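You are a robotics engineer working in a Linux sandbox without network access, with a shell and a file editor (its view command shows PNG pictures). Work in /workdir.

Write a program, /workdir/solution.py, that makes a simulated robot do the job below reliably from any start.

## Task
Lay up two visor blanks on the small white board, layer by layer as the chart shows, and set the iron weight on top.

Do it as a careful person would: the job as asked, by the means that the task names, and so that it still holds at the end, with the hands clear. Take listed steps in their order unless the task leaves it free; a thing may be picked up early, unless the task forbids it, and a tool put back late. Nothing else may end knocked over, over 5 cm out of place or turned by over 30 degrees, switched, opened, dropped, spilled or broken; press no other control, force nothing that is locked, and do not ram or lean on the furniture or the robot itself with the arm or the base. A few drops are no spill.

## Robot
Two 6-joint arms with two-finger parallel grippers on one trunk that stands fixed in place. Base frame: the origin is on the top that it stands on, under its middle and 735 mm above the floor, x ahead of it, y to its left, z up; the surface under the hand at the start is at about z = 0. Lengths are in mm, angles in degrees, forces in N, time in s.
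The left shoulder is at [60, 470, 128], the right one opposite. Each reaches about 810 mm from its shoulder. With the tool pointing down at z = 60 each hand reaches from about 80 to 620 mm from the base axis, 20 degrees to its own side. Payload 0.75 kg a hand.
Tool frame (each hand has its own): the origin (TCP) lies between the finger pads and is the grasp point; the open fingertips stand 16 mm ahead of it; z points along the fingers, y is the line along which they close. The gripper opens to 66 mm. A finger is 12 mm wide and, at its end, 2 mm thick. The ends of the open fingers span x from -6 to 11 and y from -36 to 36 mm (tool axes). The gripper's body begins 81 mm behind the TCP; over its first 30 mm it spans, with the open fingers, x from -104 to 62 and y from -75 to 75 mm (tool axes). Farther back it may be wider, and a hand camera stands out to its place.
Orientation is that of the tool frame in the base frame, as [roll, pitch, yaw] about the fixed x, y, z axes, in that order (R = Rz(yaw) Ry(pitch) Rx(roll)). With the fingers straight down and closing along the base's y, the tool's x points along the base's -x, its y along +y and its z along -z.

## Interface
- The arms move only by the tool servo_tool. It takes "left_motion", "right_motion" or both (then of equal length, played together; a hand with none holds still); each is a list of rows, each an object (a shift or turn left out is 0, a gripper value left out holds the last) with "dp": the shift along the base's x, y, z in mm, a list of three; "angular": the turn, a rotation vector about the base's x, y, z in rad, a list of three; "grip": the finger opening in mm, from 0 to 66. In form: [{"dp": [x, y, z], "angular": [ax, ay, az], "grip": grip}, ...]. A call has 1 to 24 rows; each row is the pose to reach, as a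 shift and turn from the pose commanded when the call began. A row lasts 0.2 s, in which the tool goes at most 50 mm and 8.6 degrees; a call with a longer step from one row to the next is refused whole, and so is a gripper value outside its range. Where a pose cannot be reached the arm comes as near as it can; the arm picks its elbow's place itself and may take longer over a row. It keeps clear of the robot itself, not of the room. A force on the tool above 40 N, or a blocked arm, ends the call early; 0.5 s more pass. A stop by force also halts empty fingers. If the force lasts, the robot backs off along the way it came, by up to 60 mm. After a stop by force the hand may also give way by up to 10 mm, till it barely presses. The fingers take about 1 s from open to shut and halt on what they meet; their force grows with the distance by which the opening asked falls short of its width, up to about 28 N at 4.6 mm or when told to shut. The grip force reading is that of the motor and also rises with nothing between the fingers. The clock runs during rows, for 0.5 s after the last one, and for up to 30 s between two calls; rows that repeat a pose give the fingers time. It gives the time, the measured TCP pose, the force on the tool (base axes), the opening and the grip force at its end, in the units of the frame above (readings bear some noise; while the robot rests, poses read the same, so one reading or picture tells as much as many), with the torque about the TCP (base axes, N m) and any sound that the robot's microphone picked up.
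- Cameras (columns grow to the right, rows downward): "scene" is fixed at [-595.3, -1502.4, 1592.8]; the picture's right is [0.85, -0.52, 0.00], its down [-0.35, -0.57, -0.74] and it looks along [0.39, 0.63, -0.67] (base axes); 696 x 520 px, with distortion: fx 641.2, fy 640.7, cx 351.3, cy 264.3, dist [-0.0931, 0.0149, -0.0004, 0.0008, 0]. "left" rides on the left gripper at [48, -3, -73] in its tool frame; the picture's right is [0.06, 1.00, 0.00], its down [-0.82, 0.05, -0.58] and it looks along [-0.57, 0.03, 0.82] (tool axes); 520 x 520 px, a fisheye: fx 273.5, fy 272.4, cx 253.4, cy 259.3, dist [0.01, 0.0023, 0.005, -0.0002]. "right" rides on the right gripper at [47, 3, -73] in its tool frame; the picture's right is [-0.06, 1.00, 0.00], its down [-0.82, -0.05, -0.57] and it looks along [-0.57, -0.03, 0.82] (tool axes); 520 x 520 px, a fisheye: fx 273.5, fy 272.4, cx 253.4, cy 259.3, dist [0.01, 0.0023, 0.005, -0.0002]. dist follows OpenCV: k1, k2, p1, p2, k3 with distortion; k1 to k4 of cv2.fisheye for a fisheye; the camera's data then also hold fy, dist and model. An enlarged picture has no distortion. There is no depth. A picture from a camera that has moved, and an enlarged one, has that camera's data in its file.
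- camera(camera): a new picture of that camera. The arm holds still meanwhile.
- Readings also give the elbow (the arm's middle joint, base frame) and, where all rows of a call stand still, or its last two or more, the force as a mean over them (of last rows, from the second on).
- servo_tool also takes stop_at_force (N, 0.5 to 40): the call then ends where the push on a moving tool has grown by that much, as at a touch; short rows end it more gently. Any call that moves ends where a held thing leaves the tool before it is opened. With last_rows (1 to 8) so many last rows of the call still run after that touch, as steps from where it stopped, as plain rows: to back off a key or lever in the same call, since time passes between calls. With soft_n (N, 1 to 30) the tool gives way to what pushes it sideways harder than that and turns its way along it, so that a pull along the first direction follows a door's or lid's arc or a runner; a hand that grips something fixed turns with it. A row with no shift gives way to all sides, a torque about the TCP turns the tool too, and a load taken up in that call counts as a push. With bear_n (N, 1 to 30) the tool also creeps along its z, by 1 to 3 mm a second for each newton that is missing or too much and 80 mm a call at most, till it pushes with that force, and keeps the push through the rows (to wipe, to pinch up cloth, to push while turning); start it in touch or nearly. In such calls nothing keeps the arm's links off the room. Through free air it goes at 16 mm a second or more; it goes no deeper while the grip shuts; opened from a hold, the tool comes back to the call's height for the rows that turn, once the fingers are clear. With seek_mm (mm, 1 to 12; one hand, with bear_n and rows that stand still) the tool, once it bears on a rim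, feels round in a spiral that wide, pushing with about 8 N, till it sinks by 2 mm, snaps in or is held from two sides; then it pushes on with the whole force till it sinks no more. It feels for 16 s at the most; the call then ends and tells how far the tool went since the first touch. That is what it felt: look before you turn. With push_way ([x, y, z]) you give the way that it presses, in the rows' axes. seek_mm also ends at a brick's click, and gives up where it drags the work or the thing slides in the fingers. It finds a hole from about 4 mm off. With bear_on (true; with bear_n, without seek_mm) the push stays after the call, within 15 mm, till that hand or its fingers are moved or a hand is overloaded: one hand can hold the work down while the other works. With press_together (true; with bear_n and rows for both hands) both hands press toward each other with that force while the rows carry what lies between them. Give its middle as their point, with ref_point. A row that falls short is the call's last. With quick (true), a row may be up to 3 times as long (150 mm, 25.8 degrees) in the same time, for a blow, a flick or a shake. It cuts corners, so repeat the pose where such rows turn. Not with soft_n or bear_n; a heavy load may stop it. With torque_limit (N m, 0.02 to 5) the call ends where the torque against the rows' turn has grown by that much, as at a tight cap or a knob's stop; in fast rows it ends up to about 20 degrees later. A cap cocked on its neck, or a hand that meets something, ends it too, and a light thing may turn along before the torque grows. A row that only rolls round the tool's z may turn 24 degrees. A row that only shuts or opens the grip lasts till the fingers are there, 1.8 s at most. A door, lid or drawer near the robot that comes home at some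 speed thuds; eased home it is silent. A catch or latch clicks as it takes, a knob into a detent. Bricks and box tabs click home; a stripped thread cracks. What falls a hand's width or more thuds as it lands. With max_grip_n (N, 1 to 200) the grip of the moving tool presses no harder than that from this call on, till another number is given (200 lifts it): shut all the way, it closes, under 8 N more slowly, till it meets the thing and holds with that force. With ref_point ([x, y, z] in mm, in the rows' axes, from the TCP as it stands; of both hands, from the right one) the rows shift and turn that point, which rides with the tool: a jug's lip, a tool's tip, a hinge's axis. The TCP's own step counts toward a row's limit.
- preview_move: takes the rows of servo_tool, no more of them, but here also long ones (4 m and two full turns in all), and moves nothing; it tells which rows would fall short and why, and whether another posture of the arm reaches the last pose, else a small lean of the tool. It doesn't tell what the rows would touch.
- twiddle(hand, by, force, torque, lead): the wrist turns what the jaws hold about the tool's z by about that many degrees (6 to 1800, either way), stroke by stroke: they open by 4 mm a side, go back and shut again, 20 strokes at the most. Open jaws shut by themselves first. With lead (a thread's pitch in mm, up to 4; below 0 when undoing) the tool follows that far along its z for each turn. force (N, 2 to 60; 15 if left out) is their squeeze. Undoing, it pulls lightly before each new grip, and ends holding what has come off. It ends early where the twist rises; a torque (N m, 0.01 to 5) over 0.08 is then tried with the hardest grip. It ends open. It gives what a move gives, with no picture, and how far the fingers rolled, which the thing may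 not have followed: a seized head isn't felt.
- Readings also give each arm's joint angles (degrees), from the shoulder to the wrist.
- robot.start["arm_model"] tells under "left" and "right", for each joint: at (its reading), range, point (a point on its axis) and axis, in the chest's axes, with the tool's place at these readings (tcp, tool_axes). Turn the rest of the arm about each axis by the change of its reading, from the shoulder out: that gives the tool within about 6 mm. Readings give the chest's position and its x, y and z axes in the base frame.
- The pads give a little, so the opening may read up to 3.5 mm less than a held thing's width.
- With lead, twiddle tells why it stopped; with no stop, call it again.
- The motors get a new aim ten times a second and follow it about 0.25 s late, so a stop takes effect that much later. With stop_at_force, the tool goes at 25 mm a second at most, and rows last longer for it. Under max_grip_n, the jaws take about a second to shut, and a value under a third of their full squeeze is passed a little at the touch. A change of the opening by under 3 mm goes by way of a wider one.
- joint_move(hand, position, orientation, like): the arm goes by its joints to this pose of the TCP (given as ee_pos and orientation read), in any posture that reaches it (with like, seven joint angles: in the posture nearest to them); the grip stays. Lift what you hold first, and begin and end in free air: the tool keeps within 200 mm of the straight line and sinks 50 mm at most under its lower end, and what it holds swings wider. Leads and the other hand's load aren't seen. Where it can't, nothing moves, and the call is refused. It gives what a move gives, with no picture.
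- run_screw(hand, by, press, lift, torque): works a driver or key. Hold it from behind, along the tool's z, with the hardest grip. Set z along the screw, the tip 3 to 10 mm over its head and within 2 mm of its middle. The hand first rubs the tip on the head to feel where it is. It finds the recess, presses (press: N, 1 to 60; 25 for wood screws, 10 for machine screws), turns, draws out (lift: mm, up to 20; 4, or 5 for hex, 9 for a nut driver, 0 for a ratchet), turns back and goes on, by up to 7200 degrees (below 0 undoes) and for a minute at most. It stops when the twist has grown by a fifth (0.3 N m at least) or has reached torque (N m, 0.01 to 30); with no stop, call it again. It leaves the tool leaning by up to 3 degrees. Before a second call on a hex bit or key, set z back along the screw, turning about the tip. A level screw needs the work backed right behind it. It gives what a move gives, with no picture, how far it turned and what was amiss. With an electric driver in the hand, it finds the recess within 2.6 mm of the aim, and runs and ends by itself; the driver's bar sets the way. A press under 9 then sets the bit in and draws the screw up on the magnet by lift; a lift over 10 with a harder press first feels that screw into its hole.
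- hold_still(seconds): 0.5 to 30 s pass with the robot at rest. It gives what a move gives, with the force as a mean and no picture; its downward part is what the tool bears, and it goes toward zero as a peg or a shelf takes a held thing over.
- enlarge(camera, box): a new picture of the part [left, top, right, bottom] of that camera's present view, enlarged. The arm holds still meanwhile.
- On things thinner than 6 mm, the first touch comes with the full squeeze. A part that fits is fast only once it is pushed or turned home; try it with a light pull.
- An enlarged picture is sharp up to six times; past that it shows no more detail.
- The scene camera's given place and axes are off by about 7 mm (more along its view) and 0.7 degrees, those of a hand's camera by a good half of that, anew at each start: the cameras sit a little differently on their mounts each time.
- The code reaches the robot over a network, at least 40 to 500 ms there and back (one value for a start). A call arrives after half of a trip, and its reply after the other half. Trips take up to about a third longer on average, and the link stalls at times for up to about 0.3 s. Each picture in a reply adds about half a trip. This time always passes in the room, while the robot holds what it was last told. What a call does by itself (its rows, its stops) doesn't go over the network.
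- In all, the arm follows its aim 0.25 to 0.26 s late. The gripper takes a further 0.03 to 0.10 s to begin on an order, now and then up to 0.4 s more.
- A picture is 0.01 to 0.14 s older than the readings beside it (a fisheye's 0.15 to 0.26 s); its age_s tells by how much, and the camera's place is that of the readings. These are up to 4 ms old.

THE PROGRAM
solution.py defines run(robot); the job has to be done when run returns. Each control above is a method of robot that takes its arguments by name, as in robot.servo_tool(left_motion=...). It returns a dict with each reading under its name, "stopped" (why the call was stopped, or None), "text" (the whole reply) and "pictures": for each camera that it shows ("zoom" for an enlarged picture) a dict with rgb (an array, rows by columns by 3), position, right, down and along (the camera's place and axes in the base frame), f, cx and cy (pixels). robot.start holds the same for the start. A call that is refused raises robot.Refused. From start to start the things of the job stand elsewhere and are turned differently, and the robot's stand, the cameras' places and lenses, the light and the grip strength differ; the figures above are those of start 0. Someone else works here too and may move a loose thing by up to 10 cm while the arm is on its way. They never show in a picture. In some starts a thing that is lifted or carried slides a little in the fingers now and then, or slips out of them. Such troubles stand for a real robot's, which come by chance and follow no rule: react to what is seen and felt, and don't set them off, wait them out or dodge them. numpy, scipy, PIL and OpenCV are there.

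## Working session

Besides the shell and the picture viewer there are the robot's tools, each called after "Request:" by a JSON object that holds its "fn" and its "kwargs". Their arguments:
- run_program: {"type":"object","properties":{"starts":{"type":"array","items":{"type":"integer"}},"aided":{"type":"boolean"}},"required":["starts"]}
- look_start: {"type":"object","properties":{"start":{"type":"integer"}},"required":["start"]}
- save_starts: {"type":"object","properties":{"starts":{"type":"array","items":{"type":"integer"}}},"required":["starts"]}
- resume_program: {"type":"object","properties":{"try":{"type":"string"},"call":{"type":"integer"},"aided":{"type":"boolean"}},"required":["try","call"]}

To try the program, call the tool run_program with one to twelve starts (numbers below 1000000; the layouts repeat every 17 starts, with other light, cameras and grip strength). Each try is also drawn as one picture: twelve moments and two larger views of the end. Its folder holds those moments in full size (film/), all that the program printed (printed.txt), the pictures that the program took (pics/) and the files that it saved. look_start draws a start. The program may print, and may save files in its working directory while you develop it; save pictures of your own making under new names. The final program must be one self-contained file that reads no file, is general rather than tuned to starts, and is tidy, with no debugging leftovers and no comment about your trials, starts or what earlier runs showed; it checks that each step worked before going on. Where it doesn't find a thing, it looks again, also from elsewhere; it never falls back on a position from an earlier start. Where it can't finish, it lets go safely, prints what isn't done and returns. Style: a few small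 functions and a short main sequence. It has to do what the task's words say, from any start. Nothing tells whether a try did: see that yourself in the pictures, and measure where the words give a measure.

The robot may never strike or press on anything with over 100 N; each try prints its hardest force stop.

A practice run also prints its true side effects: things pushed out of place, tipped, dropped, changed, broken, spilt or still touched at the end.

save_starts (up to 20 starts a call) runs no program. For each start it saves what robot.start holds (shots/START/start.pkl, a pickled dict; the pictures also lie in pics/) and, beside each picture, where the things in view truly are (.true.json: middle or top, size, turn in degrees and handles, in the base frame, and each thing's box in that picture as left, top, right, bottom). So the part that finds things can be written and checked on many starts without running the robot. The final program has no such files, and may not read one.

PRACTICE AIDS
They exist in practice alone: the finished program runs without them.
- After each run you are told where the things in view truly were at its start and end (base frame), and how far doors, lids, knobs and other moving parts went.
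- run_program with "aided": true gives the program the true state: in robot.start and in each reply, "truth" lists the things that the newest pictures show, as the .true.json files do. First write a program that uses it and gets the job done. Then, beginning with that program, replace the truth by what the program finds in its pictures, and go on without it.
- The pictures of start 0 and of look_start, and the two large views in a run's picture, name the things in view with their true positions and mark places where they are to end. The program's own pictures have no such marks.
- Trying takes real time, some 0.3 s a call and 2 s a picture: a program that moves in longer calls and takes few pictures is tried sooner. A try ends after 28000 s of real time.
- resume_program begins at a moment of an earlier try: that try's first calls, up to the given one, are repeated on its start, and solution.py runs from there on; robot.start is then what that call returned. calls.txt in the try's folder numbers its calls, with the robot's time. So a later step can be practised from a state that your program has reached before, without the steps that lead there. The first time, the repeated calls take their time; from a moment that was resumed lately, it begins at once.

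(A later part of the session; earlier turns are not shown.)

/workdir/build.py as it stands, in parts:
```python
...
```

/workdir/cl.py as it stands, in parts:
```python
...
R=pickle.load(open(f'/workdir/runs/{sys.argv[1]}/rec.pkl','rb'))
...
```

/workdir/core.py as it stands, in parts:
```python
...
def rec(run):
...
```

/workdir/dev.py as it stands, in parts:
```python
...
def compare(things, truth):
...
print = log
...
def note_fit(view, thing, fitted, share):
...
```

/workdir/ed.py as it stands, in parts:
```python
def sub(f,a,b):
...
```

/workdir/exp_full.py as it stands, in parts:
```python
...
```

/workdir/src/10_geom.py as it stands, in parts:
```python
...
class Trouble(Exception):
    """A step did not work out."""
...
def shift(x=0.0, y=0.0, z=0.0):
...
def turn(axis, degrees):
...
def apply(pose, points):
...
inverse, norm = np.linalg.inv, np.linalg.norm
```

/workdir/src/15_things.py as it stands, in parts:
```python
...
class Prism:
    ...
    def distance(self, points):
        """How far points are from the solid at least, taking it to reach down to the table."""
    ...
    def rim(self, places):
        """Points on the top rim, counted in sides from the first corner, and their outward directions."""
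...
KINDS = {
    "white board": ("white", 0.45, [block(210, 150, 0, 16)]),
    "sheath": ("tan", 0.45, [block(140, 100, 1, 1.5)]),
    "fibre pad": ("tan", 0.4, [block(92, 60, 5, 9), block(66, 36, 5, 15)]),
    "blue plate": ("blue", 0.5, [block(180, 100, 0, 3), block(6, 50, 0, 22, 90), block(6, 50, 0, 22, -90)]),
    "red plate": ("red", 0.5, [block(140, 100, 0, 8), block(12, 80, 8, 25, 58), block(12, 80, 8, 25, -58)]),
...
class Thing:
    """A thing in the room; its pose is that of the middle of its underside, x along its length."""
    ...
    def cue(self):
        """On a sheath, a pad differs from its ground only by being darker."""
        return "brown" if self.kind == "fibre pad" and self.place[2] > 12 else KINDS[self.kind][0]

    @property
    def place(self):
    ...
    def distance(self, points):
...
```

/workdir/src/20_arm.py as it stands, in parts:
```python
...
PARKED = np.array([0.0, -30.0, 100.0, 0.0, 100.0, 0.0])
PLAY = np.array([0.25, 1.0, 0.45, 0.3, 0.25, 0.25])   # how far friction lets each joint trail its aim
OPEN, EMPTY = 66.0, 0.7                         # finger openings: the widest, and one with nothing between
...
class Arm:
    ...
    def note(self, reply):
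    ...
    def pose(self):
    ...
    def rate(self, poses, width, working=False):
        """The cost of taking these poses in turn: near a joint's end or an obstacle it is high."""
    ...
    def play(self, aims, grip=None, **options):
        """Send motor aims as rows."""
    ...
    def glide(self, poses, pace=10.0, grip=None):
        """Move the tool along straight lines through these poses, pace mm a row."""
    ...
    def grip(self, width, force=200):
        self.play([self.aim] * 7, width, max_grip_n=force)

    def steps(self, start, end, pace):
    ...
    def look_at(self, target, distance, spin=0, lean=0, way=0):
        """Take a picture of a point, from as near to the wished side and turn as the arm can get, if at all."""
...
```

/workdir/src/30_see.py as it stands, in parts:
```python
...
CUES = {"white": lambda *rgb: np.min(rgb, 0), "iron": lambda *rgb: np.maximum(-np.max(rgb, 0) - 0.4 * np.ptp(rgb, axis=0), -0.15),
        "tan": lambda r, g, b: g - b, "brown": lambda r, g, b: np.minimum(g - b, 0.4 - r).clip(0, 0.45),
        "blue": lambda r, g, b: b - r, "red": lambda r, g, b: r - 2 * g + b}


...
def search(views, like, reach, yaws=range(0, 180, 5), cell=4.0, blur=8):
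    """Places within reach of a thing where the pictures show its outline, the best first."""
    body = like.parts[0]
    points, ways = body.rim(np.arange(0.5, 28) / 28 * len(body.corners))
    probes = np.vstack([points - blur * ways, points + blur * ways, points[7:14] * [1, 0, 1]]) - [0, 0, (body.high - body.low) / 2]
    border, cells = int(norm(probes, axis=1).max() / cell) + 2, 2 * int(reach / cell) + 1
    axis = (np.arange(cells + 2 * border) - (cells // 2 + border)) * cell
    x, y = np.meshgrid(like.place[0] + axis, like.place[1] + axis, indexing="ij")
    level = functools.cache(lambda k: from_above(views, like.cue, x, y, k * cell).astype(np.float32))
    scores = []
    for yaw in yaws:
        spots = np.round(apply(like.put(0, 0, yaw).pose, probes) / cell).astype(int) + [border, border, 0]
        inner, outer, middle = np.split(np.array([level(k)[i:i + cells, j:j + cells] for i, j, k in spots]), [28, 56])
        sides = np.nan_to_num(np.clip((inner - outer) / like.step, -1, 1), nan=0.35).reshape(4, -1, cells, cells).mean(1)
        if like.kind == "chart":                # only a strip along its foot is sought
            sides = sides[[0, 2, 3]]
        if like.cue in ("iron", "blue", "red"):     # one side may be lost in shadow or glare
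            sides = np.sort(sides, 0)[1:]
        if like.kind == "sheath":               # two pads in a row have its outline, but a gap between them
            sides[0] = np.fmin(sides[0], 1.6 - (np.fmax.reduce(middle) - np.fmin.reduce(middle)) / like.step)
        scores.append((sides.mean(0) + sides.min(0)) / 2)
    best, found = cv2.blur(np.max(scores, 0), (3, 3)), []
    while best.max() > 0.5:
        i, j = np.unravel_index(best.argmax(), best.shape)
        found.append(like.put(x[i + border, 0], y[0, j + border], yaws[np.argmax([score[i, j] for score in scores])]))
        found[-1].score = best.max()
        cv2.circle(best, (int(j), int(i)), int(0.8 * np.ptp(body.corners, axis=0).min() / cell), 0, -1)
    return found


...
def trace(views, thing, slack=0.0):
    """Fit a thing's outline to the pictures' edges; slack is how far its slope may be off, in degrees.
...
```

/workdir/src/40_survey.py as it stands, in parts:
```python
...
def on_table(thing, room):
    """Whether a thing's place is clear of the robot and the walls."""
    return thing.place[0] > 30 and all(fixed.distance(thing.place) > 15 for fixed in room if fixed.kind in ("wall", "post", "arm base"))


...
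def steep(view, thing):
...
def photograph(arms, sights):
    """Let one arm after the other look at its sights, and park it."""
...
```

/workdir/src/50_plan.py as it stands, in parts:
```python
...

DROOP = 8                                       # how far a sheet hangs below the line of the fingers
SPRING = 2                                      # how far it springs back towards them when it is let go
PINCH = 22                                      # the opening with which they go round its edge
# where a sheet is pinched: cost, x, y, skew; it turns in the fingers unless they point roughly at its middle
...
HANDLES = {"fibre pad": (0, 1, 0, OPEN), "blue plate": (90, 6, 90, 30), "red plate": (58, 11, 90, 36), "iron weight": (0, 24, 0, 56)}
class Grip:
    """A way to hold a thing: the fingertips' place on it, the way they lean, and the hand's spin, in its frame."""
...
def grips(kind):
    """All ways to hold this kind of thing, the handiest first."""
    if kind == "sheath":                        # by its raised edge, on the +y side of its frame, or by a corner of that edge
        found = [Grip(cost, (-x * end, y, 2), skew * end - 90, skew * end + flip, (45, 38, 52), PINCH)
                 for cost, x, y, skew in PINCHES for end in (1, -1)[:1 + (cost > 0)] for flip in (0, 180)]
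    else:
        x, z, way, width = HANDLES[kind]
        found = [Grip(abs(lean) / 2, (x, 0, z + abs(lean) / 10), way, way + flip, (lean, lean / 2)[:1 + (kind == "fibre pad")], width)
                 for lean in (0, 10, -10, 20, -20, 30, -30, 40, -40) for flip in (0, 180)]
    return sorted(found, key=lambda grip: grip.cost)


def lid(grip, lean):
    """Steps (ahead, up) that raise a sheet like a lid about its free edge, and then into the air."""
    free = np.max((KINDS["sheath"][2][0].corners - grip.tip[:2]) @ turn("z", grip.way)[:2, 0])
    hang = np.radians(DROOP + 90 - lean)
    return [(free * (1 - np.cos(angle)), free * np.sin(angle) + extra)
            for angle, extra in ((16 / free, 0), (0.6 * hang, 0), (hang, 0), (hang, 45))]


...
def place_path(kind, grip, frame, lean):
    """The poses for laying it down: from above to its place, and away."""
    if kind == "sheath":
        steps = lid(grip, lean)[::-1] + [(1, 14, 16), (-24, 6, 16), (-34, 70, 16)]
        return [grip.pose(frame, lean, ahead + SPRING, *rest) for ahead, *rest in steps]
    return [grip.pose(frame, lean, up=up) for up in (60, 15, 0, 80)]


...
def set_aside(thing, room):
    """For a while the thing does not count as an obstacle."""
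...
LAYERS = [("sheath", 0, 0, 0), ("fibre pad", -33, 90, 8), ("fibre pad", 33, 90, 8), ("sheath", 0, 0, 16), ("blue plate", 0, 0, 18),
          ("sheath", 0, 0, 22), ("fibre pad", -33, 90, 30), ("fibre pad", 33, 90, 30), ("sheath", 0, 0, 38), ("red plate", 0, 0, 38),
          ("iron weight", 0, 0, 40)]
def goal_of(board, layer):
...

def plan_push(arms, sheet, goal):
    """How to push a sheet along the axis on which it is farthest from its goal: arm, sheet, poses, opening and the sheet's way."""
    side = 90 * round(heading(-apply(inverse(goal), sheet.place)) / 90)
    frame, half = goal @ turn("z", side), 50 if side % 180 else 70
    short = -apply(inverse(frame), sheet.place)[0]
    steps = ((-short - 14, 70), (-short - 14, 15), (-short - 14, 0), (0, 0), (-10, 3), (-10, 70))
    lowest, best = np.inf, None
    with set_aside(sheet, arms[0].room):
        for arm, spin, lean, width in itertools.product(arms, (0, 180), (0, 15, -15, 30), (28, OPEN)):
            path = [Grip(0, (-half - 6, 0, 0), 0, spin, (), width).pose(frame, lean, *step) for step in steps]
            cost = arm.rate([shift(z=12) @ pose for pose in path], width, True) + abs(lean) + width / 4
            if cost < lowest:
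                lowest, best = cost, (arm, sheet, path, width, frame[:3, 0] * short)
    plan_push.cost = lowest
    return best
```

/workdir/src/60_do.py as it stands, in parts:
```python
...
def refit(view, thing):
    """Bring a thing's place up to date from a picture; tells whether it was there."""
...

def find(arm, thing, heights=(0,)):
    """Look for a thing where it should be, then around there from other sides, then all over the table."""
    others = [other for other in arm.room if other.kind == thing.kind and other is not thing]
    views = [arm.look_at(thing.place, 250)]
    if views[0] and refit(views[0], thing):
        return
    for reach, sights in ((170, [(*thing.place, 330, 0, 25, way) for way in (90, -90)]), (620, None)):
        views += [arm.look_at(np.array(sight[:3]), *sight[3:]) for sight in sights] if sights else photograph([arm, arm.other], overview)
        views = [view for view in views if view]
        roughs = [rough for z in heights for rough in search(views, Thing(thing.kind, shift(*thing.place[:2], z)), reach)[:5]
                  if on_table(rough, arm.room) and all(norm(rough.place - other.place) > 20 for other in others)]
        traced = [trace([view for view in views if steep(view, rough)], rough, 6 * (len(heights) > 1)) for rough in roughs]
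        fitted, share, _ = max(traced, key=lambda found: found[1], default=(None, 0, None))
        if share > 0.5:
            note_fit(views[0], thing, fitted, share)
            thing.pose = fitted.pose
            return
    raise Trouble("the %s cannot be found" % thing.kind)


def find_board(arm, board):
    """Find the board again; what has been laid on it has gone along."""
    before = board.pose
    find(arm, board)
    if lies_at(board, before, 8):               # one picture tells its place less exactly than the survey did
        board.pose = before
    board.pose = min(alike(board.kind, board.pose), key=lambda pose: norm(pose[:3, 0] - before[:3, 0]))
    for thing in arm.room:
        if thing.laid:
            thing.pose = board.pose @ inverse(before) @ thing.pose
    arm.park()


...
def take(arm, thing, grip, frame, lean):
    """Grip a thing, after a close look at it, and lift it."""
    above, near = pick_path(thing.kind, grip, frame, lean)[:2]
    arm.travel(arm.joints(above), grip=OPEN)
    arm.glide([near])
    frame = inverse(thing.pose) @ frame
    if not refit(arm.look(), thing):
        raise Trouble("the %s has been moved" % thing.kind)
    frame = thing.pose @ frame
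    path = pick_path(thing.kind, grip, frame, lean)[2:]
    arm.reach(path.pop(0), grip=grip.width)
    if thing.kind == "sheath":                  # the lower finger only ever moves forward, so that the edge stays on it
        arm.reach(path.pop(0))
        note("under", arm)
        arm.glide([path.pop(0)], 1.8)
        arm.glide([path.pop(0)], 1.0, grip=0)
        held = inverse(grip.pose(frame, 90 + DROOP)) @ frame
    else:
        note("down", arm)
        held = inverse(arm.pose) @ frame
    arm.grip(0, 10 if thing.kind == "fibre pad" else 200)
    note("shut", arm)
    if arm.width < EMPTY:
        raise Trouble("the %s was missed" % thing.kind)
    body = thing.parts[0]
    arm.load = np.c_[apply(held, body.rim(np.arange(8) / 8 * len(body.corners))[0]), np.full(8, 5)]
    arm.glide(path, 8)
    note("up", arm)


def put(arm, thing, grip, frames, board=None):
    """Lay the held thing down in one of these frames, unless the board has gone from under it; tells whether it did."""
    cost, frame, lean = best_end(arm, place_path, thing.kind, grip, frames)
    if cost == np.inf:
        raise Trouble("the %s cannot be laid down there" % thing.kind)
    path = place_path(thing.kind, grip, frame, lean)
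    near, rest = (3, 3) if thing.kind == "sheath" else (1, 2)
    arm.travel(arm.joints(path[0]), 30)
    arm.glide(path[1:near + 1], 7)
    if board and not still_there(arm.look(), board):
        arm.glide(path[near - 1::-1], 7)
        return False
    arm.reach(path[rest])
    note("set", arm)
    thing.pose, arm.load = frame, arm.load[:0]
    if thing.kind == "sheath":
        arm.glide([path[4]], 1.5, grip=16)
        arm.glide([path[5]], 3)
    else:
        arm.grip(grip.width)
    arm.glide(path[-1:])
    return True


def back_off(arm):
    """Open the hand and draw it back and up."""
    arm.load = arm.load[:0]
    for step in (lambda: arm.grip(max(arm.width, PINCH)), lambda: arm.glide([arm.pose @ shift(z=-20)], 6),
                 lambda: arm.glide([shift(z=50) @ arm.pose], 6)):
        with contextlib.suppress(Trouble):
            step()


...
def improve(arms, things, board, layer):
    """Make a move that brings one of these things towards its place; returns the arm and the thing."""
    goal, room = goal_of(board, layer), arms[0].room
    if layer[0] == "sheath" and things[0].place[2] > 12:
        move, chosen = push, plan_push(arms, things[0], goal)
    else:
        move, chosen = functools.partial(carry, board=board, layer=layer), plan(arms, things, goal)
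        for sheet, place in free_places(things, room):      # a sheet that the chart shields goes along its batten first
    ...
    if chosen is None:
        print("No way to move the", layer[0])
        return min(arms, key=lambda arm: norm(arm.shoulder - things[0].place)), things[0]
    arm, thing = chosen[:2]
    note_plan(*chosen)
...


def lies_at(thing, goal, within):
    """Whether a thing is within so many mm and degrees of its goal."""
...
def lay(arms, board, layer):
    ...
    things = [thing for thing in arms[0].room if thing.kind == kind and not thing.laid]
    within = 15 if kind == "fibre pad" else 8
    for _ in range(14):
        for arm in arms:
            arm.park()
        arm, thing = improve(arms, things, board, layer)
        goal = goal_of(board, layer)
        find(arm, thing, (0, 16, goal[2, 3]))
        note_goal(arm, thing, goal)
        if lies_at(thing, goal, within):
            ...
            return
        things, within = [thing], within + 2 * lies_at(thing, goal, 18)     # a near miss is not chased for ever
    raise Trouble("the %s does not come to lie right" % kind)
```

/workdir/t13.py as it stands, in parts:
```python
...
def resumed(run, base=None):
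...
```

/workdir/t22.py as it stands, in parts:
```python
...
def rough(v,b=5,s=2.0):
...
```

```bash
cd /workdir; cp -r src src_bak_029; cat > e1.py <<'EOF'
from ed import sub
A='src/20_arm.py'; T='src/15_things.py'; S='src/30_see.py'; P='src/50_plan.py'; D='src/60_do.py'
sub(A,"PLAY = np.array([0.25, 1.0, 0.45, 0.3, 0.25, 0.25])   #","PLAY = np.array([0.14, 1.0, 0.5, 0.2, 0.24, 0.22])    #")
sub(A,'''        self.play([self.aim] * 7, width, max_grip_n=force)
''','''        """Open or shut the fingers till they rest. With no lead in the aim, friction holds the joints both ways."""
        for _ in range(4):
            before = self.width
            self.play([self.aim - self.trail] * 4, width, max_grip_n=force)
            if min(abs(self.width - before), abs(self.width - width)) < 2:
                break
''')
sub(T,'''        """On a sheath, a pad differs from its ground only by being darker."""
        return "brown" if self.kind == "fibre pad" and self.place[2] > 12 else KINDS[self.kind][0]
''','''        """On the stack, pads and sheaths differ from each other only in brightness."""
        stacked = {"fibre pad": "brown", "sheath": "light"} if self.place[2] > 12 else {}
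        return stacked.get(self.kind, KINDS[self.kind][0])
''')
sub(S,'''        "tan": lambda r, g, b: g - b, "brown": lambda r, g, b: np.minimum(g - b, 0.4 - r).clip(0, 0.45),
''','''        "tan": lambda r, g, b: g - b, "brown": lambda r, g, b: np.minimum(g - b, 0.4 - r).clip(0, 0.45),
        "light": lambda r, g, b: np.minimum(g - b, r + 0.25).clip(0),
''')
sub(S,'''        if like.kind == "sheath":               # two pads''','''        if (like.kind, like.cue) == ("sheath", "tan"):      # two pads''')
sub(P,'''DROOP = 8                                       # how far a sheet hangs below the line of the fingers
SPRING = 2                                      # how far it springs back towards them when it is let go
''','''SHOVE = 2                                       # how far a sheet slides on as it is let go
SLEW = 0.05                                     # how far it turns in the fingers, for each mm that they are off its middle
''')
sub(P,'''        x, z, way, width = HANDLES[kind]
        found = [Grip(abs(lean) / 2, (x, 0, z + abs(lean) / 10), way, way + flip, (lean, lean / 2)[:1 + (kind == "fibre pad")], width)
                 for lean in (0, 10, -10, 20, -20, 30, -30, 40, -40) for flip in (0, 180)]
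''','''        x, z, way, width = HANDLES[kind]
        soft = kind == "fibre pad"              # it may also be held near an end, and be laid down with less lean
        found = [Grip(abs(lean) / 2 + 2 * abs(off), (x + off, 0, z + abs(lean) / 10), way, way + flip, (lean, lean / 2)[:1 + soft], width)
                 for lean in (0, 10, -10, 20, -20, 30, -30, 40, -40) for flip in (0, 180) for off in (0, 24)[:1 + soft]]
''')
sub(P,'''def lid(grip, lean):
    """Steps (ahead, up) that raise a sheet like a lid about its free edge, and then into the air."""
    free = np.max((KINDS["sheath"][2][0].corners - grip.tip[:2]) @ turn("z", grip.way)[:2, 0])
    hang = np.radians(DROOP + 90 - lean)
    return [(free * (1 - np.cos(angle)), free * np.sin(angle) + extra)
            for angle, extra in ((16 / free, 0), (0.6 * hang, 0), (hang, 0), (hang, 45))]
''','''def overhang(grip):
    """How far a pinched sheet reaches beyond the fingertips, and by what angle it droops below their line."""
    free = np.max((KINDS["sheath"][2][0].corners - grip.tip[:2]) @ turn("z", grip.way)[:2, 0])
    return free, (free / 31) ** 2


def lid(grip, lean):
    """Steps (ahead, up) that raise a sheet like a lid about its free edge, and then into the air."""
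    free, droop = overhang(grip)
    hang = np.radians(min(droop + 90 - lean, 72))
    return [(free * (1 - np.cos(angle)), free * np.sin(angle) + extra)
            for angle, extra in ((16 / free, 0), (0.4 * hang, 0), (0.7 * hang, 0), (hang, 0), (hang, 40))]
''')
sub(P,'''        return [grip.pose(frame, lean, ahead + SPRING, *rest) for ahead, *rest in steps]
''','''        frame = frame @ shift(*grip.tip) @ turn("z", SLEW * grip.tip[0]) @ inverse(shift(*grip.tip))
        return [grip.pose(frame, lean, ahead - SHOVE, *rest) for ahead, *rest in steps]
''')
s=open(P).read(); i=s.index('def plan_push')
open(P,'w').write(s[:i]+'''def plan_push(arms, sheet, goal, ground=None):
    """How to push a sheet in from the side on which it sticks out most: arm, sheet, poses, opening and the sheet's way."""
    corners = apply(sheet.pose, sheet.parts[0].rim(np.arange(4.0))[0])
    sides = [(goal @ turn("z", side), 50 if side % 180 else 70) for side in range(0, 360, 90)]
    if ground == "blue plate":                  # at the sheet's ends the plate's tabs are in the way
        sides = sides[1::2]
    short, frame, half = max(((-apply(inverse(frame), corners)[:, 0].min() - half, frame, half) for frame, half in sides), key=lambda side: side[0])
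    steps = ((-short - 10, 70), (-short - 10, 15), (-short - 10, 0), (0, 0), (-10, 3), (-10, 70))
    lowest, best = np.inf, None
    with set_aside(sheet, arms[0].room):
        for arm, spin, lean, width in itertools.product(arms, (0, 180), (0, 15, -15, 30), (OPEN, 28)[:1 if ground else 2]):
            path = [Grip(0, (-half - 6, 0, -4 * (ground == "fibre pad")), 0, spin, (), width).pose(frame, lean, *step) for step in steps]
            cost = arm.rate([shift(z=12) @ pose for pose in path], width, True) + abs(lean) + width / 4
            if cost < lowest:
                lowest, best = cost, (arm, sheet, path, width, frame[:3, 0] * short)
    plan_push.cost = lowest
    return best
''')
sub(D,'''        held = inverse(grip.pose(frame, 90 + DROOP)) @ frame''','''        held = inverse(grip.pose(frame, 90 + overhang(grip)[1])) @ frame''')
sub(D,'''    arm.grip(0, 10 if thing.kind == "fibre pad" else 200)
    note("shut", arm)
    if arm.width < EMPTY:
''','''    force, least = (10, 1.8) if thing.kind == "fibre pad" else (200, EMPTY)
    arm.grip(0, force)
    note("shut", arm)
    if arm.width < least:
''')
sub(D,'''    near, rest = (3, 3) if thing.kind == "sheath" else (1, 2)''','''    near, rest = (4, 4) if thing.kind == "sheath" else (1, 2)''')
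sub(D,'''        arm.glide([path[4]], 1.5, grip=16)
        arm.glide([path[5]], 3)
''','''        arm.glide([path[-3]], 1.5, grip=16)
        arm.glide([path[-2]], 3)
''')
EOF
python3 e1.py; cat ed.py; cat t17.py; python3 t9.py s 2>&1 | cut -c1-200
```

```text
def sub(f,a,b):
    f='/workdir/'+f; s=open(f).read(); assert s.count(a)==1,(f,s.count(a),a); open(f,'w').write(s.replace(a,b))
exec(open('/workdir/core.py').read())
for s in range(17):
    st=start(s); arms,room=set_up(Fake(st)); T=true_things(st['truth']); room+=T+[Thing('batten',pick_frames(t)[0]) for t in T if t.kind=='sheath']
    room[0].pose[1,3]=max(room[0].place[1],max(t.place[1] for t in T)+220)
    for a in arms: a.reading=PARKED.copy()
    board=[t for t in T if t.kind=='white board'][0]; free=list(T); out=[]
    for i,layer in enumerate(LAYERS):
        k=layer[0]; g=goal_of(board,layer); t=[t for t in free if t.kind==k][0]; free.remove(t)
        if k=='sheath':
            for d in ((12,0),(-12,0),(0,12),(0,-12)):
                t.pose=g@shift(*d)
                try: a,_,p,w,_=plan_push(arms,t,g); out.append('%s%d/%d/%d'%(a.side[0],plan_push.cost,np.degrees(np.arccos(min(1,-p[0][2,2])))+.5,w))
                except TypeError: out.append('NONE')
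            out.append('|')
        t.pose=g
    print(s,*out)
0 [214. -32.] -119 s:L50(0,0 x-62 k55 /45) s:L40(1,0 x-62 k55 /38) s:L62(1,1 x62 k-65 /38) s:L56(0,1 x62 k-65 /38) 4s
1 [241.  46.] -90 s:L47(0,0 x-62 k45 /45) s:L36(1,0 x-62 k45 /45) s:L40(0,1 x-62 k45 /38) s:L40(1,1 x-62 k45 /38) 4s
2 [275.  40.] -90 s:L47(0,0 x-62 k45 /45) s:L38(0,1 x-62 k45 /38) s:L42(1,1 x-62 k45 /38) s:L41(1,0 x-62 k65 /45) 4s
3 [193. -16.] -161 s:L60(0,1 x62 k-45 /38) s:L57(1,1 x62 k-65 /38) s:L61(0,0 x0 k-15 /38) SLIDE s:L49(1,1 x62 k-65 /38) 4s
4 [246. 180.] 178 s:L37(0,1 x0 k0 /45) s:L26(0,0 x0 k0 /45) s:L35(1,1 x0 k0 /38) s:L40(1,0 x-62 k55 /45) 4s
5 [227.  31.] -164 s:L59(0,1 x62 k-45 /38) s:L48(0,0 x0 k-15 /38) s:L58(1,1 x0 k-15 /38) SLIDE s:L51(1,1 x62 k-65 /38) 5s
6 [183.  57.] -92 s:L38(0,1 x0 k0 /45) s:L30(0,0 x0 k0 /45) s:L42(1,1 x-62 k45 /38) SLIDE s:L40(1,1 x-62 k45 /38) 4s
7 [248.  35.] 107 s:L37(0,1 x0 k0 /45) s:L26(0,0 x0 k0 /45) s:L41(1,1 x0 k0 /38) SLIDE s:L40(1,1 x-62 k45 /38) 4s
8 [245.  98.] -92 s:L38(0,1 x0 k0 /45) s:L30(0,0 x0 k0 /45) s:L38(1,1 x0 k0 /38) s:L33(1,0 x-62 k55 /45) 4s
9 [211. -22.] 57 s:L50(0,0 x-62 k55 /45) s:L42(1,0 x-62 k55 /38) s:L53(1,1 x62 k-65 /38) s:L48(0,1 x62 k-65 /38) 5s
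10 [289.  52.] -84 s:L47(0,0 x-62 k45 /45) s:L38(0,1 x-62 k45 /38) s:L42(1,1 x-62 k45 /38) SLIDE s:L40(1,1 x-62 k45 /38) 4s
11 [230.  36.] -101 s:L47(0,0 x-62 k45 /45) s:L36(1,0 x-62 k45 /45) s:L40(0,1 x-62 k45 /38) s:L40(1,1 x-62 k45 /38) 4s
12 [251.  58.] -88 s:L45(0,1 x0 k0 /45) s:L33(0,0 x-62 k55 /45) s:L42(1,1 x-62 k45 /38) s:L38(1,0 x-62 k55 /45) 4s
13 [188. -51.] 62 s:L48(0,0 x-62 k55 /45) s:L40(1,0 x-62 k55 /38) s:L67(0,1 x62 k-65 /38) s:L129(1,1 x-62 k55 /38) 4s
14 [242.  53.] -81 s:L38(0,1 x0 k0 /45) s:L31(0,0 x0 k0 /45) s:L40(1,1 x0 k0 /38) SLIDE s:L40(1,1 x-62 k45 /38) 4s
15 [198.  12.] 28 s:L56(0,1 x0 k0 /45) s:L44(0,0 x0 k0 /45) s:L51(1,1 x0 k0 /38) SLIDE s:L47(1,1 x0 k0 /38) 4s
16 [283.  34.] -84 s:L47(0,0 x-62 k45 /45) s:L38(0,1 x-62 k45 /38) s:L42(1,1 x-62 k45 /38) SLIDE s:L40(1,1 x-62 k45 /38) 4s
```

```bash
cd /workdir; cat > e2.py <<'EOF'
from ed import sub
D='src/60_do.py'; V='src/40_survey.py'
s=open(D).read(); i=s.index('def find(arm'); j=s.index('def find_board')
open(D,'w').write(s[:i]+'''def confirm(arm, thing):
    """Look down on the place where a thing should be; tells whether it is there."""
    view = arm.look_at(thing.place, 250)
    return view is not None and refit(view, thing)


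def find(arm, thing, heights=(0,)):
    """Seek a thing on these levels: from three sides around its last place, then all over the table."""
    others = [other for other in arm.room if other.kind == thing.kind and other is not thing
              and not (other.laid and other.place[2] < heights[-1] - 4)]        # a covered one can't be taken for it
    views = [arm.look_at(thing.place, 320, 0, lean, way) for lean, way in ((0, 0), (25, 90), (25, -90))]
    for reach in (170, 620):
        views = [view for view in views if view] + (photograph([arm, arm.other], overview) if reach > 170 else [])
        roughs = [rough for z in heights for rough in search(views, Thing(thing.kind, shift(*thing.place[:2], z)), reach)[:5]
                  if on_table(rough, arm.room) and all(norm((rough.place - other.place)[:2]) > 30 for other in others)]
        traced = [(*trace([view for view in views if steep(view, rough)], rough, slack)[:2], slack) for rough in roughs for slack in (0, 6)]
        fitted, share, _ = max(traced, key=lambda found: found[1] - found[2] / 40, default=(None, 0, 0))
        if share > 0.5:
            note_fit(views[0], thing, fitted, share)
            thing.pose = fitted.pose
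            return
    raise Trouble("the %s cannot be found" % thing.kind)


'''+s[j:])
sub(D,'''    find(arm, board)
''','''    if not confirm(arm, board):
        find(arm, board)
''')
sub(D,'''def back_off(arm):''','''def back_off(arm, width):''')
sub(D,'''arm.grip(max(arm.width, PINCH))''','''arm.grip(max(arm.width, width))''')
sub(D,'''    """Make a move that brings one of these things towards its place; returns the arm and the thing."""''',
'''    """Make a move that brings one of these things towards its place; returns the arm, the thing, and whether all went well."""''')
sub(D,'''        move, chosen = push, plan_push(arms, things[0], goal)
''','''        ground = max((thing for thing in room if thing.laid), key=lambda thing: thing.place[2], default=board)
        move, chosen = push, plan_push(arms, things[0], goal, ground.kind)
''')
sub(D,'''things[0].place)), things[0]
''','''things[0].place)), things[0], False
''')
sub(D,'''            back_off(arm)
    return arm, thing
''','''            back_off(arm, grips(thing.kind)[0].width)
            return arm, thing, False
    return arm, thing, True
''')
sub(D,'''    within = 15 if kind == "fibre pad" else 8
''','''    within = 15 if kind == "fibre pad" else 10
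''')
sub(D,'''        arm, thing = improve(arms, things, board, layer)
        goal = goal_of(board, layer)
        find(arm, thing, (0, 16, goal[2, 3]))
''','''        arm, thing, went_well = improve(arms, things, board, layer)
        goal = goal_of(board, layer)
        if not (went_well and confirm(arm, thing)):
            find(arm, thing, (0, 16, goal[2, 3]))
''')
sub(D,'''within + 2 * lies_at(thing, goal, 18)''','''within + 2 * lies_at(thing, goal, 20)''')
sub(V,'''    """Whether a thing's place is clear of the robot and the walls."""
    return thing.place[0] > 30 and all(fixed.distance(thing.place) > 15 for fixed in room if fixed.kind in ("wall", "post", "arm base"))
''','''    """Whether a thing's place is clear of the robot and the walls, and not inside the board."""
    least = {"wall": 15, "post": 15, "arm base": 15, "white board": -10}
    return thing.place[0] > 30 and all(other.distance(thing.place) > least.get(other.kind, -99) for other in room if other.kind != thing.kind)
''')
EOF
python3 e2.py; cat > t33.py <<'EOF'
# run find() on recorded pictures: t33.py RUN layer kind x y z calls...
exec(open('/workdir/t13.py').read().split("if __name__")[0])
run,layer,x,y,*calls=sys.argv[1:]; layer=int(layer)
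arms,room,V=resumed(run); R=rec(run); st=R['states'][layer]; room[:]=[Thing(k,p) for k,p in st['room']]
for t,l in zip(room,st['laid']): t.laid=l
k=LAYERS[layer][0]; board=[t for t in room if t.kind=='white board'][0]; g=goal_of(board,LAYERS[layer])
thing=min((t for t in room if t.kind==k),key=lambda t:norm(t.place[:2]-[float(x),float(y)])); 
views=[V[int(c)] for c in calls]; a=views[0].arm; thing.pose=shift(*apply(views[0].pose,[0,-25,250])[:2],g[2,3]); it=iter(views)
a.look_at=lambda *p:next(it,None); photograph=lambda *p:[]; note_fit=lambda v,t,f,s:print('share',s,f.place,round(f.yaw),'slope',np.degrees(np.arccos(f.pose[2,2])).round(),compare([f],views[0].truth))
t0=time.time(); find(a,thing,(0,16,g[2,3])); print(time.time()-t0)
EOF
python3 t33.py 028_start21 3 255 515 147 151 154 2>&1 | tail -3; python3 cl.py 028_start21 147 157 | cut -c1-40;  python3 t33.py 028_start22 2 426 -84 138 142 | tail -2;  python3 t33.py 028_start22 2 426 -84 154 | tail -2
```

```text
    views=[V[int(c)] for c in calls]; a=views[0].arm; thing.pose=shift(*apply(views[0].pose,[0,-25,250])[:2],g[2,3]); it=iter(views)
           ~^^^^^^^^
KeyError: 154
147 camera
148 l 6 [-97.2 -52.8  57.2] 66.0 {} -> 3
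149 camera
150 l 11 [184.9 118.9  -3.3] 66.0 {} -> 
151 camera
152 l 6 [58.5 13.3 54.1] 66.0 {} -> 405.
153 camera
154 l 16 [5.000e-01 1.919e+02 1.000e-01]
155 camera
156 l 8 [-205.7   36.9  -19.8] 66.0 {} -
157 camera
share 0.8405797101449275 [345.05 -44.03  -0.  ] 159 slope 0.0 fibre  [-0.03 -3.59 -7.37] 1.5
0.3504033088684082
share 0.8055555555555556 [342.93 -36.5    0.  ] 22 slope 0.0 fibre  [ -0.53  -0.32 -13.96] 0.7
0.19468307495117188
```

```bash
cd /workdir; python3 t33.py 028_start21 3 255 515 147 149 151 2>&1 | tail -3; cp exp_full.py exp.py; python3 build.py; grep -n "def find_board" -A14 src/60_do.py | head -20
```

```text
share 0.8511904761904762 [231.86 184.31  32.  ] 156 slope 0.0 sheath [ 0.09  1.56 -0.25] -0.1
0.40381360054016113
55:def find_board(arm, board):
56-    """Find the board again; what has been laid on it has gone along."""
57-    before = board.pose
58-    if not confirm(arm, board):
59-        find(arm, board)
60-    if lies_at(board, before, 8):               # one picture tells its place less exactly than the survey did
61-        board.pose = before
62-    board.pose = min(alike(board.kind, board.pose), key=lambda pose: norm(pose[:3, 0] - before[:3, 0]))
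63-    for thing in arm.room:
64-        if thing.laid:
65-            thing.pose = board.pose @ inverse(before) @ thing.pose
66-    arm.park()
67-
68-
69-# ---------------------------------------------------------------- handling
```

Request:
{"fn": "run_program", "kwargs": {"starts": [21,22,23,1,3,10], "aided": true}}

```text
start 21: the program ran to its end; ended at 918 s after 355 calls; force stops 0; side effects: none; picture: runs/030_start21/film.png
truly, at the start (base frame, mm): sheath piece middle [255.0, 345.0, 7.0], its own corners [[305.0, 276.0, 12.0], [305.0, 415.0, 12.0], [207.0, 416.0, 1.0], [206.0, 274.0, 1.0]], 100% lying open; sheath piece middle [255.0, 515.0, 7.0], its own corners [[305.0, 445.0, 12.0], [304.0, 585.0, 12.0], [205.0, 585.0, 1.0], [204.0, 444.0, 1.0]], 100% lying open; sheath piece middle [395.0, 345.0, 7.0], its own corners [[445.0, 274.0, 12.0], [443.0, 414.0, 12.0], [346.0, 414.0, 1.0], [346.0, 275.0, 1.0]], 100% lying open; sheath piece middle [395.0, 515.0, 7.0], its own corners [[445.0, 445.0, 12.0], [444.0, 584.0, 12.0], [344.0, 586.0, 1.0], [344.0, 445.0, 1.0]], 100% lying open; fibre pad middle [430.0, 210.0, 7.0]; fibre pad middle [430.0, 115.0, 7.0]; fibre pad middle [430.0, 20.0, 7.0]; fibre pad middle [405.0, -76.0, 7.0]; blue parting plate middle [207.0, -114.0, 11.0], turned 127.0 degrees; red press plate middle [375.0, -328.0, 13.0], turned -9.0 degrees; iron weight middle [136.0, -344.0, 23.0], turned 1.0 degrees; small white board middle [246.0, 180.0, 8.0], turned 178.0 degrees; layer chart middle [600.0, 141.0, 133.0], turned -96.0 degrees
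truly, at the end (base frame, mm): sheath piece middle [246.0, 191.0, 17.0], its own corners [[316.0, 239.0, 17.0], [177.0, 243.0, 17.0], [173.0, 144.0, 17.0], [315.0, 139.0, 17.0]], 100% lying open; sheath piece middle [250.0, 166.0, 26.0], its own corners [[322.0, 213.0, 26.0], [182.0, 220.0, 27.0], [177.0, 121.0, 26.0], [317.0, 111.0, 25.0]], 100% lying open; sheath piece middle [274.0, 163.0, 43.0], its own corners [[350.0, 205.0, 49.0], [210.0, 219.0, 37.0], [199.0, 122.0, 37.0], [337.0, 106.0, 48.0]], 100% lying open; sheath piece middle [273.0, 159.0, 32.0], its own corners [[345.0, 206.0, 32.0], [206.0, 213.0, 33.0], [199.0, 112.0, 32.0], [340.0, 105.0, 31.0]], 100% lying open; fibre pad middle [307.0, 157.0, 38.0]; fibre pad middle [280.0, 160.0, 21.0]; blue parting plate middle [260.0, 164.0, 38.0], turned 176.0 degrees; red press plate middle [242.0, 161.0, 54.0], turned 176.0 degrees; iron weight middle [247.0, 163.0, 74.0], turned -179.0 degrees; small white board middle [248.0, 162.0, 8.0], turned 177.0 degrees

start 22: the program ran to its end; ended at 528 s after 216 calls; force stops 0; side effects: none; picture: runs/030_start22/film.png
truly, at the start (base frame, mm): sheath piece middle [255.0, 245.0, 7.0], its own corners [[305.0, 176.0, 12.0], [305.0, 315.0, 12.0], [207.0, 316.0, 1.0], [206.0, 174.0, 1.0]], 100% lying open; sheath piece middle [255.0, 415.0, 7.0], its own corners [[305.0, 345.0, 12.0], [304.0, 485.0, 12.0], [205.0, 485.0, 1.0], [204.0, 344.0, 1.0]], 100% lying open; sheath piece middle [395.0, 245.0, 7.0], its own corners [[445.0, 174.0, 12.0], [443.0, 315.0, 12.0], [346.0, 315.0, 1.0], [346.0, 175.0, 1.0]], 100% lying open; sheath piece middle [395.0, 415.0, 7.0], its own corners [[445.0, 345.0, 12.0], [444.0, 485.0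, 12.0], [344.0, 486.0, 1.0], [344.0, 345.0, 1.0]], 100% lying open; fibre pad middle [430.0, 110.0, 7.0]; fibre pad middle [430.0, 15.0, 7.0]; fibre pad middle [430.0, -80.0, 7.0]; fibre pad middle [405.0, -176.0, 7.0]; blue parting plate middle [265.0, -186.0, 11.0], turned -102.0 degrees; red press plate middle [262.0, -453.0, 13.0], turned 91.0 degrees; iron weight middle [143.0, -336.0, 23.0], turned 93.0 degrees; small white board middle [227.0, 31.0, 8.0], turned -164.0 degrees; layer chart middle [593.0, 53.0, 133.0], turned -93.0 degrees
truly, at the end (base frame, mm): sheath piece middle [255.0, 245.0, 7.0], its own corners [[305.0, 176.0, 12.0], [305.0, 315.0, 12.0], [207.0, 316.0, 1.0], [206.0, 174.0, 1.0]], 100% lying open; sheath piece middle [255.0, 415.0, 7.0], its own corners [[305.0, 345.0, 12.0], [304.0, 485.0, 12.0], [205.0, 485.0, 1.0], [204.0, 344.0, 1.0]], 100% lying open; sheath piece middle [395.0, 245.0, 7.0], its own corners [[445.0, 174.0, 12.0], [443.0, 315.0, 12.0], [346.0, 315.0, 1.0], [346.0, 175.0, 1.0]], 100% lying open; sheath piece middle [395.0, 415.0, 7.0], its own corners [[445.0, 345.0, 12.0], [444.0, 485.0, 12.0], [344.0, 486.0, 1.0], [344.0, 345.0, 1.0]], 100% lying open; fibre pad middle [430.0, 110.0, 7.0]; fibre pad middle [430.0, 15.0, 7.0]; fibre pad middle [430.0, -80.0, 7.0]; fibre pad middle [405.0, -176.0, 7.0]; blue parting plate middle [265.0, -186.0, 11.0], turned -102.0 degrees; red press plate middle [262.0, -453.0, 13.0], turned 91.0 degrees; iron weight middle [143.0, -336.0, 23.0], turned 93.0 degrees; small white board middle [227.0, 31.0, 8.0], turned -164.0 degrees

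start 23: the program ran to its end; ended at 911 s after 404 calls; force stops 0; side effects: none; picture: runs/030_start23/film.png
truly, at the start (base frame, mm): sheath piece middle [255.0, 245.0, 7.0], its own corners [[305.0, 176.0, 12.0], [305.0, 315.0, 12.0], [207.0, 316.0, 1.0], [206.0, 174.0, 1.0]], 100% lying open; sheath piece middle [255.0, 415.0, 7.0], its own corners [[305.0, 345.0, 12.0], [304.0, 485.0, 12.0], [205.0, 485.0, 1.0], [204.0, 344.0, 1.0]], 100% lying open; sheath piece middle [395.0, 245.0, 7.0], its own corners [[445.0, 174.0, 12.0], [443.0, 315.0, 12.0], [346.0, 315.0, 1.0], [346.0, 175.0, 1.0]], 100% lying open; sheath piece middle [395.0, 415.0, 7.0], its own corners [[445.0, 345.0, 12.0], [444.0, 485.0, 12.0], [344.0, 486.0, 1.0], [344.0, 345.0, 1.0]], 100% lying open; fibre pad middle [430.0, 110.0, 7.0]; fibre pad middle [430.0, 15.0, 7.0]; fibre pad middle [430.0, -80.0, 7.0]; fibre pad middle [405.0, -176.0, 7.0]; blue parting plate middle [85.0, -155.0, 11.0], turned -5.0 degrees; red press plate middle [458.0, -373.0, 13.0], turned -55.0 degrees; iron weight middle [312.0, -361.0, 23.0], turned 3.0 degrees; small white board middle [183.0, 58.0, 8.0], turned -92.0 degrees; layer chart middle [584.0, 115.0, 133.0], turned -91.0 degrees
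truly, at the end (base frame, mm): sheath piece middle [181.0, 58.0, 17.0], its own corners [[230.0, -11.0, 17.0], [233.0, 127.0, 17.0], [134.0, 130.0, 17.0], [131.0, -12.0, 17.0]], 100% lying open; sheath piece middle [186.0, 50.0, 26.0], its own corners [[246.0, -13.0, 26.0], [227.0, 126.0, 26.0], [128.0, 113.0, 26.0], [144.0, -27.0, 26.0]], 100% lying open; sheath piece middle [182.0, 61.0, 42.0], its own corners [[226.0, -15.0, 40.0], [237.0, 125.0, 43.0], [140.0, 135.0, 44.0], [127.0, -4.0, 41.0]], 100% lying open; sheath piece middle [179.0, 61.0, 32.0], its own corners [[229.0, -9.0, 32.0], [231.0, 129.0, 33.0], [130.0, 133.0, 32.0], [127.0, -8.0, 32.0]], 100% lying open; fibre pad middle [183.0, 92.0, 37.0]; blue parting plate middle [182.0, 58.0, 38.0], turned 88.0 degrees; red press plate middle [184.0, 56.0, 56.0], turned -92.0 degrees; iron weight middle [184.0, 55.0, 75.0], turned -54.0 degrees; small white board middle [183.0, 58.0, 8.0], turned -92.0 degrees

start 1: the program ran to its end; ended at 815 s after 376 calls; force stops 1, the hardest at 40 N; side effects: none; picture: runs/030_start1/film.png
truly, at the start (base frame, mm): sheath piece middle [255.0, 245.0, 7.0], its own corners [[305.0, 176.0, 12.0], [305.0, 315.0, 12.0], [207.0, 316.0, 1.0], [206.0, 174.0, 1.0]], 100% lying open; sheath piece middle [255.0, 415.0, 7.0], its own corners [[305.0, 345.0, 12.0], [304.0, 485.0, 12.0], [205.0, 485.0, 1.0], [204.0, 344.0, 1.0]], 100% lying open; sheath piece middle [395.0, 245.0, 7.0], its own corners [[445.0, 174.0, 12.0], [443.0, 314.0, 12.0], [346.0, 314.0, 1.0], [346.0, 175.0, 1.0]], 100% lying open; sheath piece middle [395.0, 415.0, 7.0], its own corners [[445.0, 345.0, 12.0], [444.0, 484.0, 12.0], [344.0, 486.0, 1.0], [344.0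, 345.0, 1.0]], 100% lying open; fibre pad middle [430.0, 110.0, 7.0]; fibre pad middle [430.0, 15.0, 7.0]; fibre pad middle [430.0, -80.0, 7.0]; fibre pad middle [405.0, -176.0, 7.0]; blue parting plate middle [262.0, -197.0, 11.0], turned 61.0 degrees; red press plate middle [531.0, -367.0, 13.0], turned 26.0 degrees; iron weight middle [216.0, -367.0, 23.0], turned -131.0 degrees; small white board middle [241.0, 46.0, 8.0], turned -90.0 degrees; layer chart middle [600.0, 9.0, 133.0], turned -86.0 degrees
truly, at the end (base frame, mm): sheath piece middle [239.0, 50.0, 32.0], its own corners [[288.0, -21.0, 33.0], [290.0, 119.0, 34.0], [191.0, 121.0, 31.0], [186.0, -20.0, 31.0]], 100% lying open; sheath piece middle [251.0, 49.0, 17.0], its own corners [[300.0, -22.0, 17.0], [299.0, 118.0, 18.0], [202.0, 119.0, 17.0], [202.0, -19.0, 17.0]], 100% lying open; sheath piece middle [246.0, 47.0, 42.0], its own corners [[302.0, -18.0, 44.0], [289.0, 121.0, 44.0], [189.0, 113.0, 40.0], [201.0, -27.0, 40.0]], 100% lying open; fibre pad middle [240.0, 80.0, 37.0]; fibre pad middle [242.0, 15.0, 37.0]; blue parting plate middle [241.0, 46.0, 38.0], turned -90.0 degrees; red press plate middle [238.0, 44.0, 55.0], turned -89.0 degrees; iron weight middle [237.0, 48.0, 75.0], turned 45.0 degrees; small white board middle [241.0, 46.0, 8.0], turned -90.0 degrees

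start 3: the program ran to its end; ended at 812 s after 350 calls; force stops 0; side effects: none; picture: runs/030_start3/film.png
truly, at the start (base frame, mm): sheath piece middle [255.0, 195.0, 7.0], its own corners [[305.0, 126.0, 12.0], [305.0, 265.0, 12.0], [207.0, 266.0, 1.0], [206.0, 124.0, 1.0]], 100% lying open; sheath piece middle [255.0, 365.0, 7.0], its own corners [[305.0, 295.0, 12.0], [304.0, 435.0, 12.0], [205.0, 435.0, 1.0], [204.0, 294.0, 1.0]], 100% lying open; sheath piece middle [395.0, 195.0, 7.0], its own corners [[445.0, 124.0, 12.0], [443.0, 264.0, 12.0], [346.0, 264.0, 1.0], [346.0, 125.0, 1.0]], 100% lying open; sheath piece middle [395.0, 365.0, 7.0], its own corners [[445.0, 295.0, 12.0], [444.0, 434.0, 12.0], [344.0, 436.0, 1.0], [344.0, 295.0, 1.0]], 100% lying open; fibre pad middle [430.0, 60.0, 7.0]; fibre pad middle [430.0, -35.0, 7.0]; fibre pad middle [430.0, -130.0, 7.0]; fibre pad middle [405.0, -226.0, 7.0]; blue parting plate middle [130.0, -252.0, 11.0], turned -55.0 degrees; red press plate middle [463.0, -356.0, 13.0], turned -18.0 degrees; iron weight middle [259.0, -508.0, 23.0], turned -70.0 degrees; small white board middle [193.0, -16.0, 8.0], turned -161.0 degrees; layer chart middle [621.0, -24.0, 133.0], turned -88.0 degrees
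truly, at the end (base frame, mm): sheath piece middle [191.0, -21.0, 32.0], its own corners [[247.0, 43.0, 30.0], [112.0, 12.0, 30.0], [133.0, -84.0, 35.0], [271.0, -54.0, 35.0]], 100% lying open; sheath piece middle [193.0, -13.0, 17.0], its own corners [[244.0, 56.0, 17.0], [111.0, 14.0, 17.0], [142.0, -81.0, 17.0], [276.0, -40.0, 17.0]], 100% lying open; sheath piece middle [181.0, -11.0, 42.0], its own corners [[238.0, 54.0, 35.0], [102.0, 19.0, 40.0], [125.0, -75.0, 48.0], [261.0, -42.0, 44.0]], 100% lying open; sheath piece middle [187.0, -12.0, 26.0], its own corners [[241.0, 55.0, 23.0], [107.0, 18.0, 24.0], [132.0, -79.0, 29.0], [268.0, -43.0, 28.0]], 100% lying open; fibre pad middle [218.0, -5.0, 36.0]; fibre pad middle [159.0, -27.0, 38.0]; fibre pad middle [161.0, -28.0, 22.0]; fibre pad middle [225.0, -6.0, 21.0]; blue parting plate middle [193.0, -13.0, 38.0], turned -162.0 degrees; red press plate middle [202.0, -8.0, 55.0], turned -161.0 degrees; iron weight middle [194.0, -9.0, 75.0], turned -50.0 degrees; small white board middle [193.0, -16.0, 8.0], turned -161.0 degrees

start 10: the program ran to its end; ended at 721 s after 336 calls; force stops 0; side effects: none; picture: runs/030_start10/film.png
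truly, at the start (base frame, mm): sheath piece middle [255.0, 245.0, 7.0], its own corners [[305.0, 176.0, 12.0], [305.0, 315.0, 12.0], [207.0, 316.0, 1.0], [206.0, 174.0, 1.0]], 100% lying open; sheath piece middle [255.0, 415.0, 7.0], its own corners [[305.0, 345.0, 12.0], [304.0, 485.0, 12.0], [205.0, 485.0, 1.0], [204.0, 344.0, 1.0]], 100% lying open; sheath piece middle [395.0, 245.0, 7.0], its own corners [[445.0, 174.0, 12.0], [443.0, 314.0, 12.0], [346.0, 314.0, 1.0], [346.0, 175.0, 1.0]], 100% lying open; sheath piece middle [395.0, 415.0, 7.0], its own corners [[445.0, 345.0, 12.0], [444.0, 484.0, 12.0], [344.0, 486.0, 1.0], [344.0, 345.0, 1.0]], 100% lying open; fibre pad middle [430.0, 110.0, 7.0]; fibre pad middle [430.0, 15.0, 7.0]; fibre pad middle [430.0, -80.0, 7.0]; fibre pad middle [405.0, -176.0, 7.0]; blue parting plate middle [133.0, -200.0, 11.0], turned -140.0 degrees; red press plate middle [388.0, -406.0, 13.0], turned 83.0 degrees; iron weight middle [216.0, -357.0, 23.0], turned 147.0 degrees; small white board middle [289.0, 52.0, 8.0], turned -84.0 degrees; layer chart middle [601.0, 143.0, 133.0], turned -93.0 degrees
truly, at the end (base frame, mm): sheath piece middle [286.0, 56.0, 17.0], its own corners [[340.0, -10.0, 17.0], [332.0, 128.0, 17.0], [234.0, 124.0, 17.0], [240.0, -18.0, 17.0]], 100% lying open; sheath piece middle [292.0, 46.0, 26.0], its own corners [[355.0, -13.0, 24.0], [328.0, 124.0, 25.0], [230.0, 106.0, 28.0], [255.0, -31.0, 27.0]], 100% lying open; sheath piece middle [288.0, 50.0, 42.0], its own corners [[344.0, -17.0, 39.0], [331.0, 123.0, 39.0], [234.0, 115.0, 44.0], [245.0, -23.0, 44.0]], 100% lying open; sheath piece middle [284.0, 45.0, 32.0], its own corners [[342.0, -19.0, 31.0], [326.0, 119.0, 31.0],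 [225.0, 110.0, 34.0], [241.0, -31.0, 34.0]], 100% lying open; fibre pad middle [285.0, 83.0, 37.0]; fibre pad middle [291.0, 18.0, 37.0]; blue parting plate middle [289.0, 52.0, 38.0], turned -84.0 degrees; red press plate middle [289.0, 50.0, 55.0], turned 97.0 degrees; iron weight middle [292.0, 51.0, 75.0], turned 64.0 degrees; small white board middle [289.0, 52.0, 8.0], turned -84.0 degrees
```

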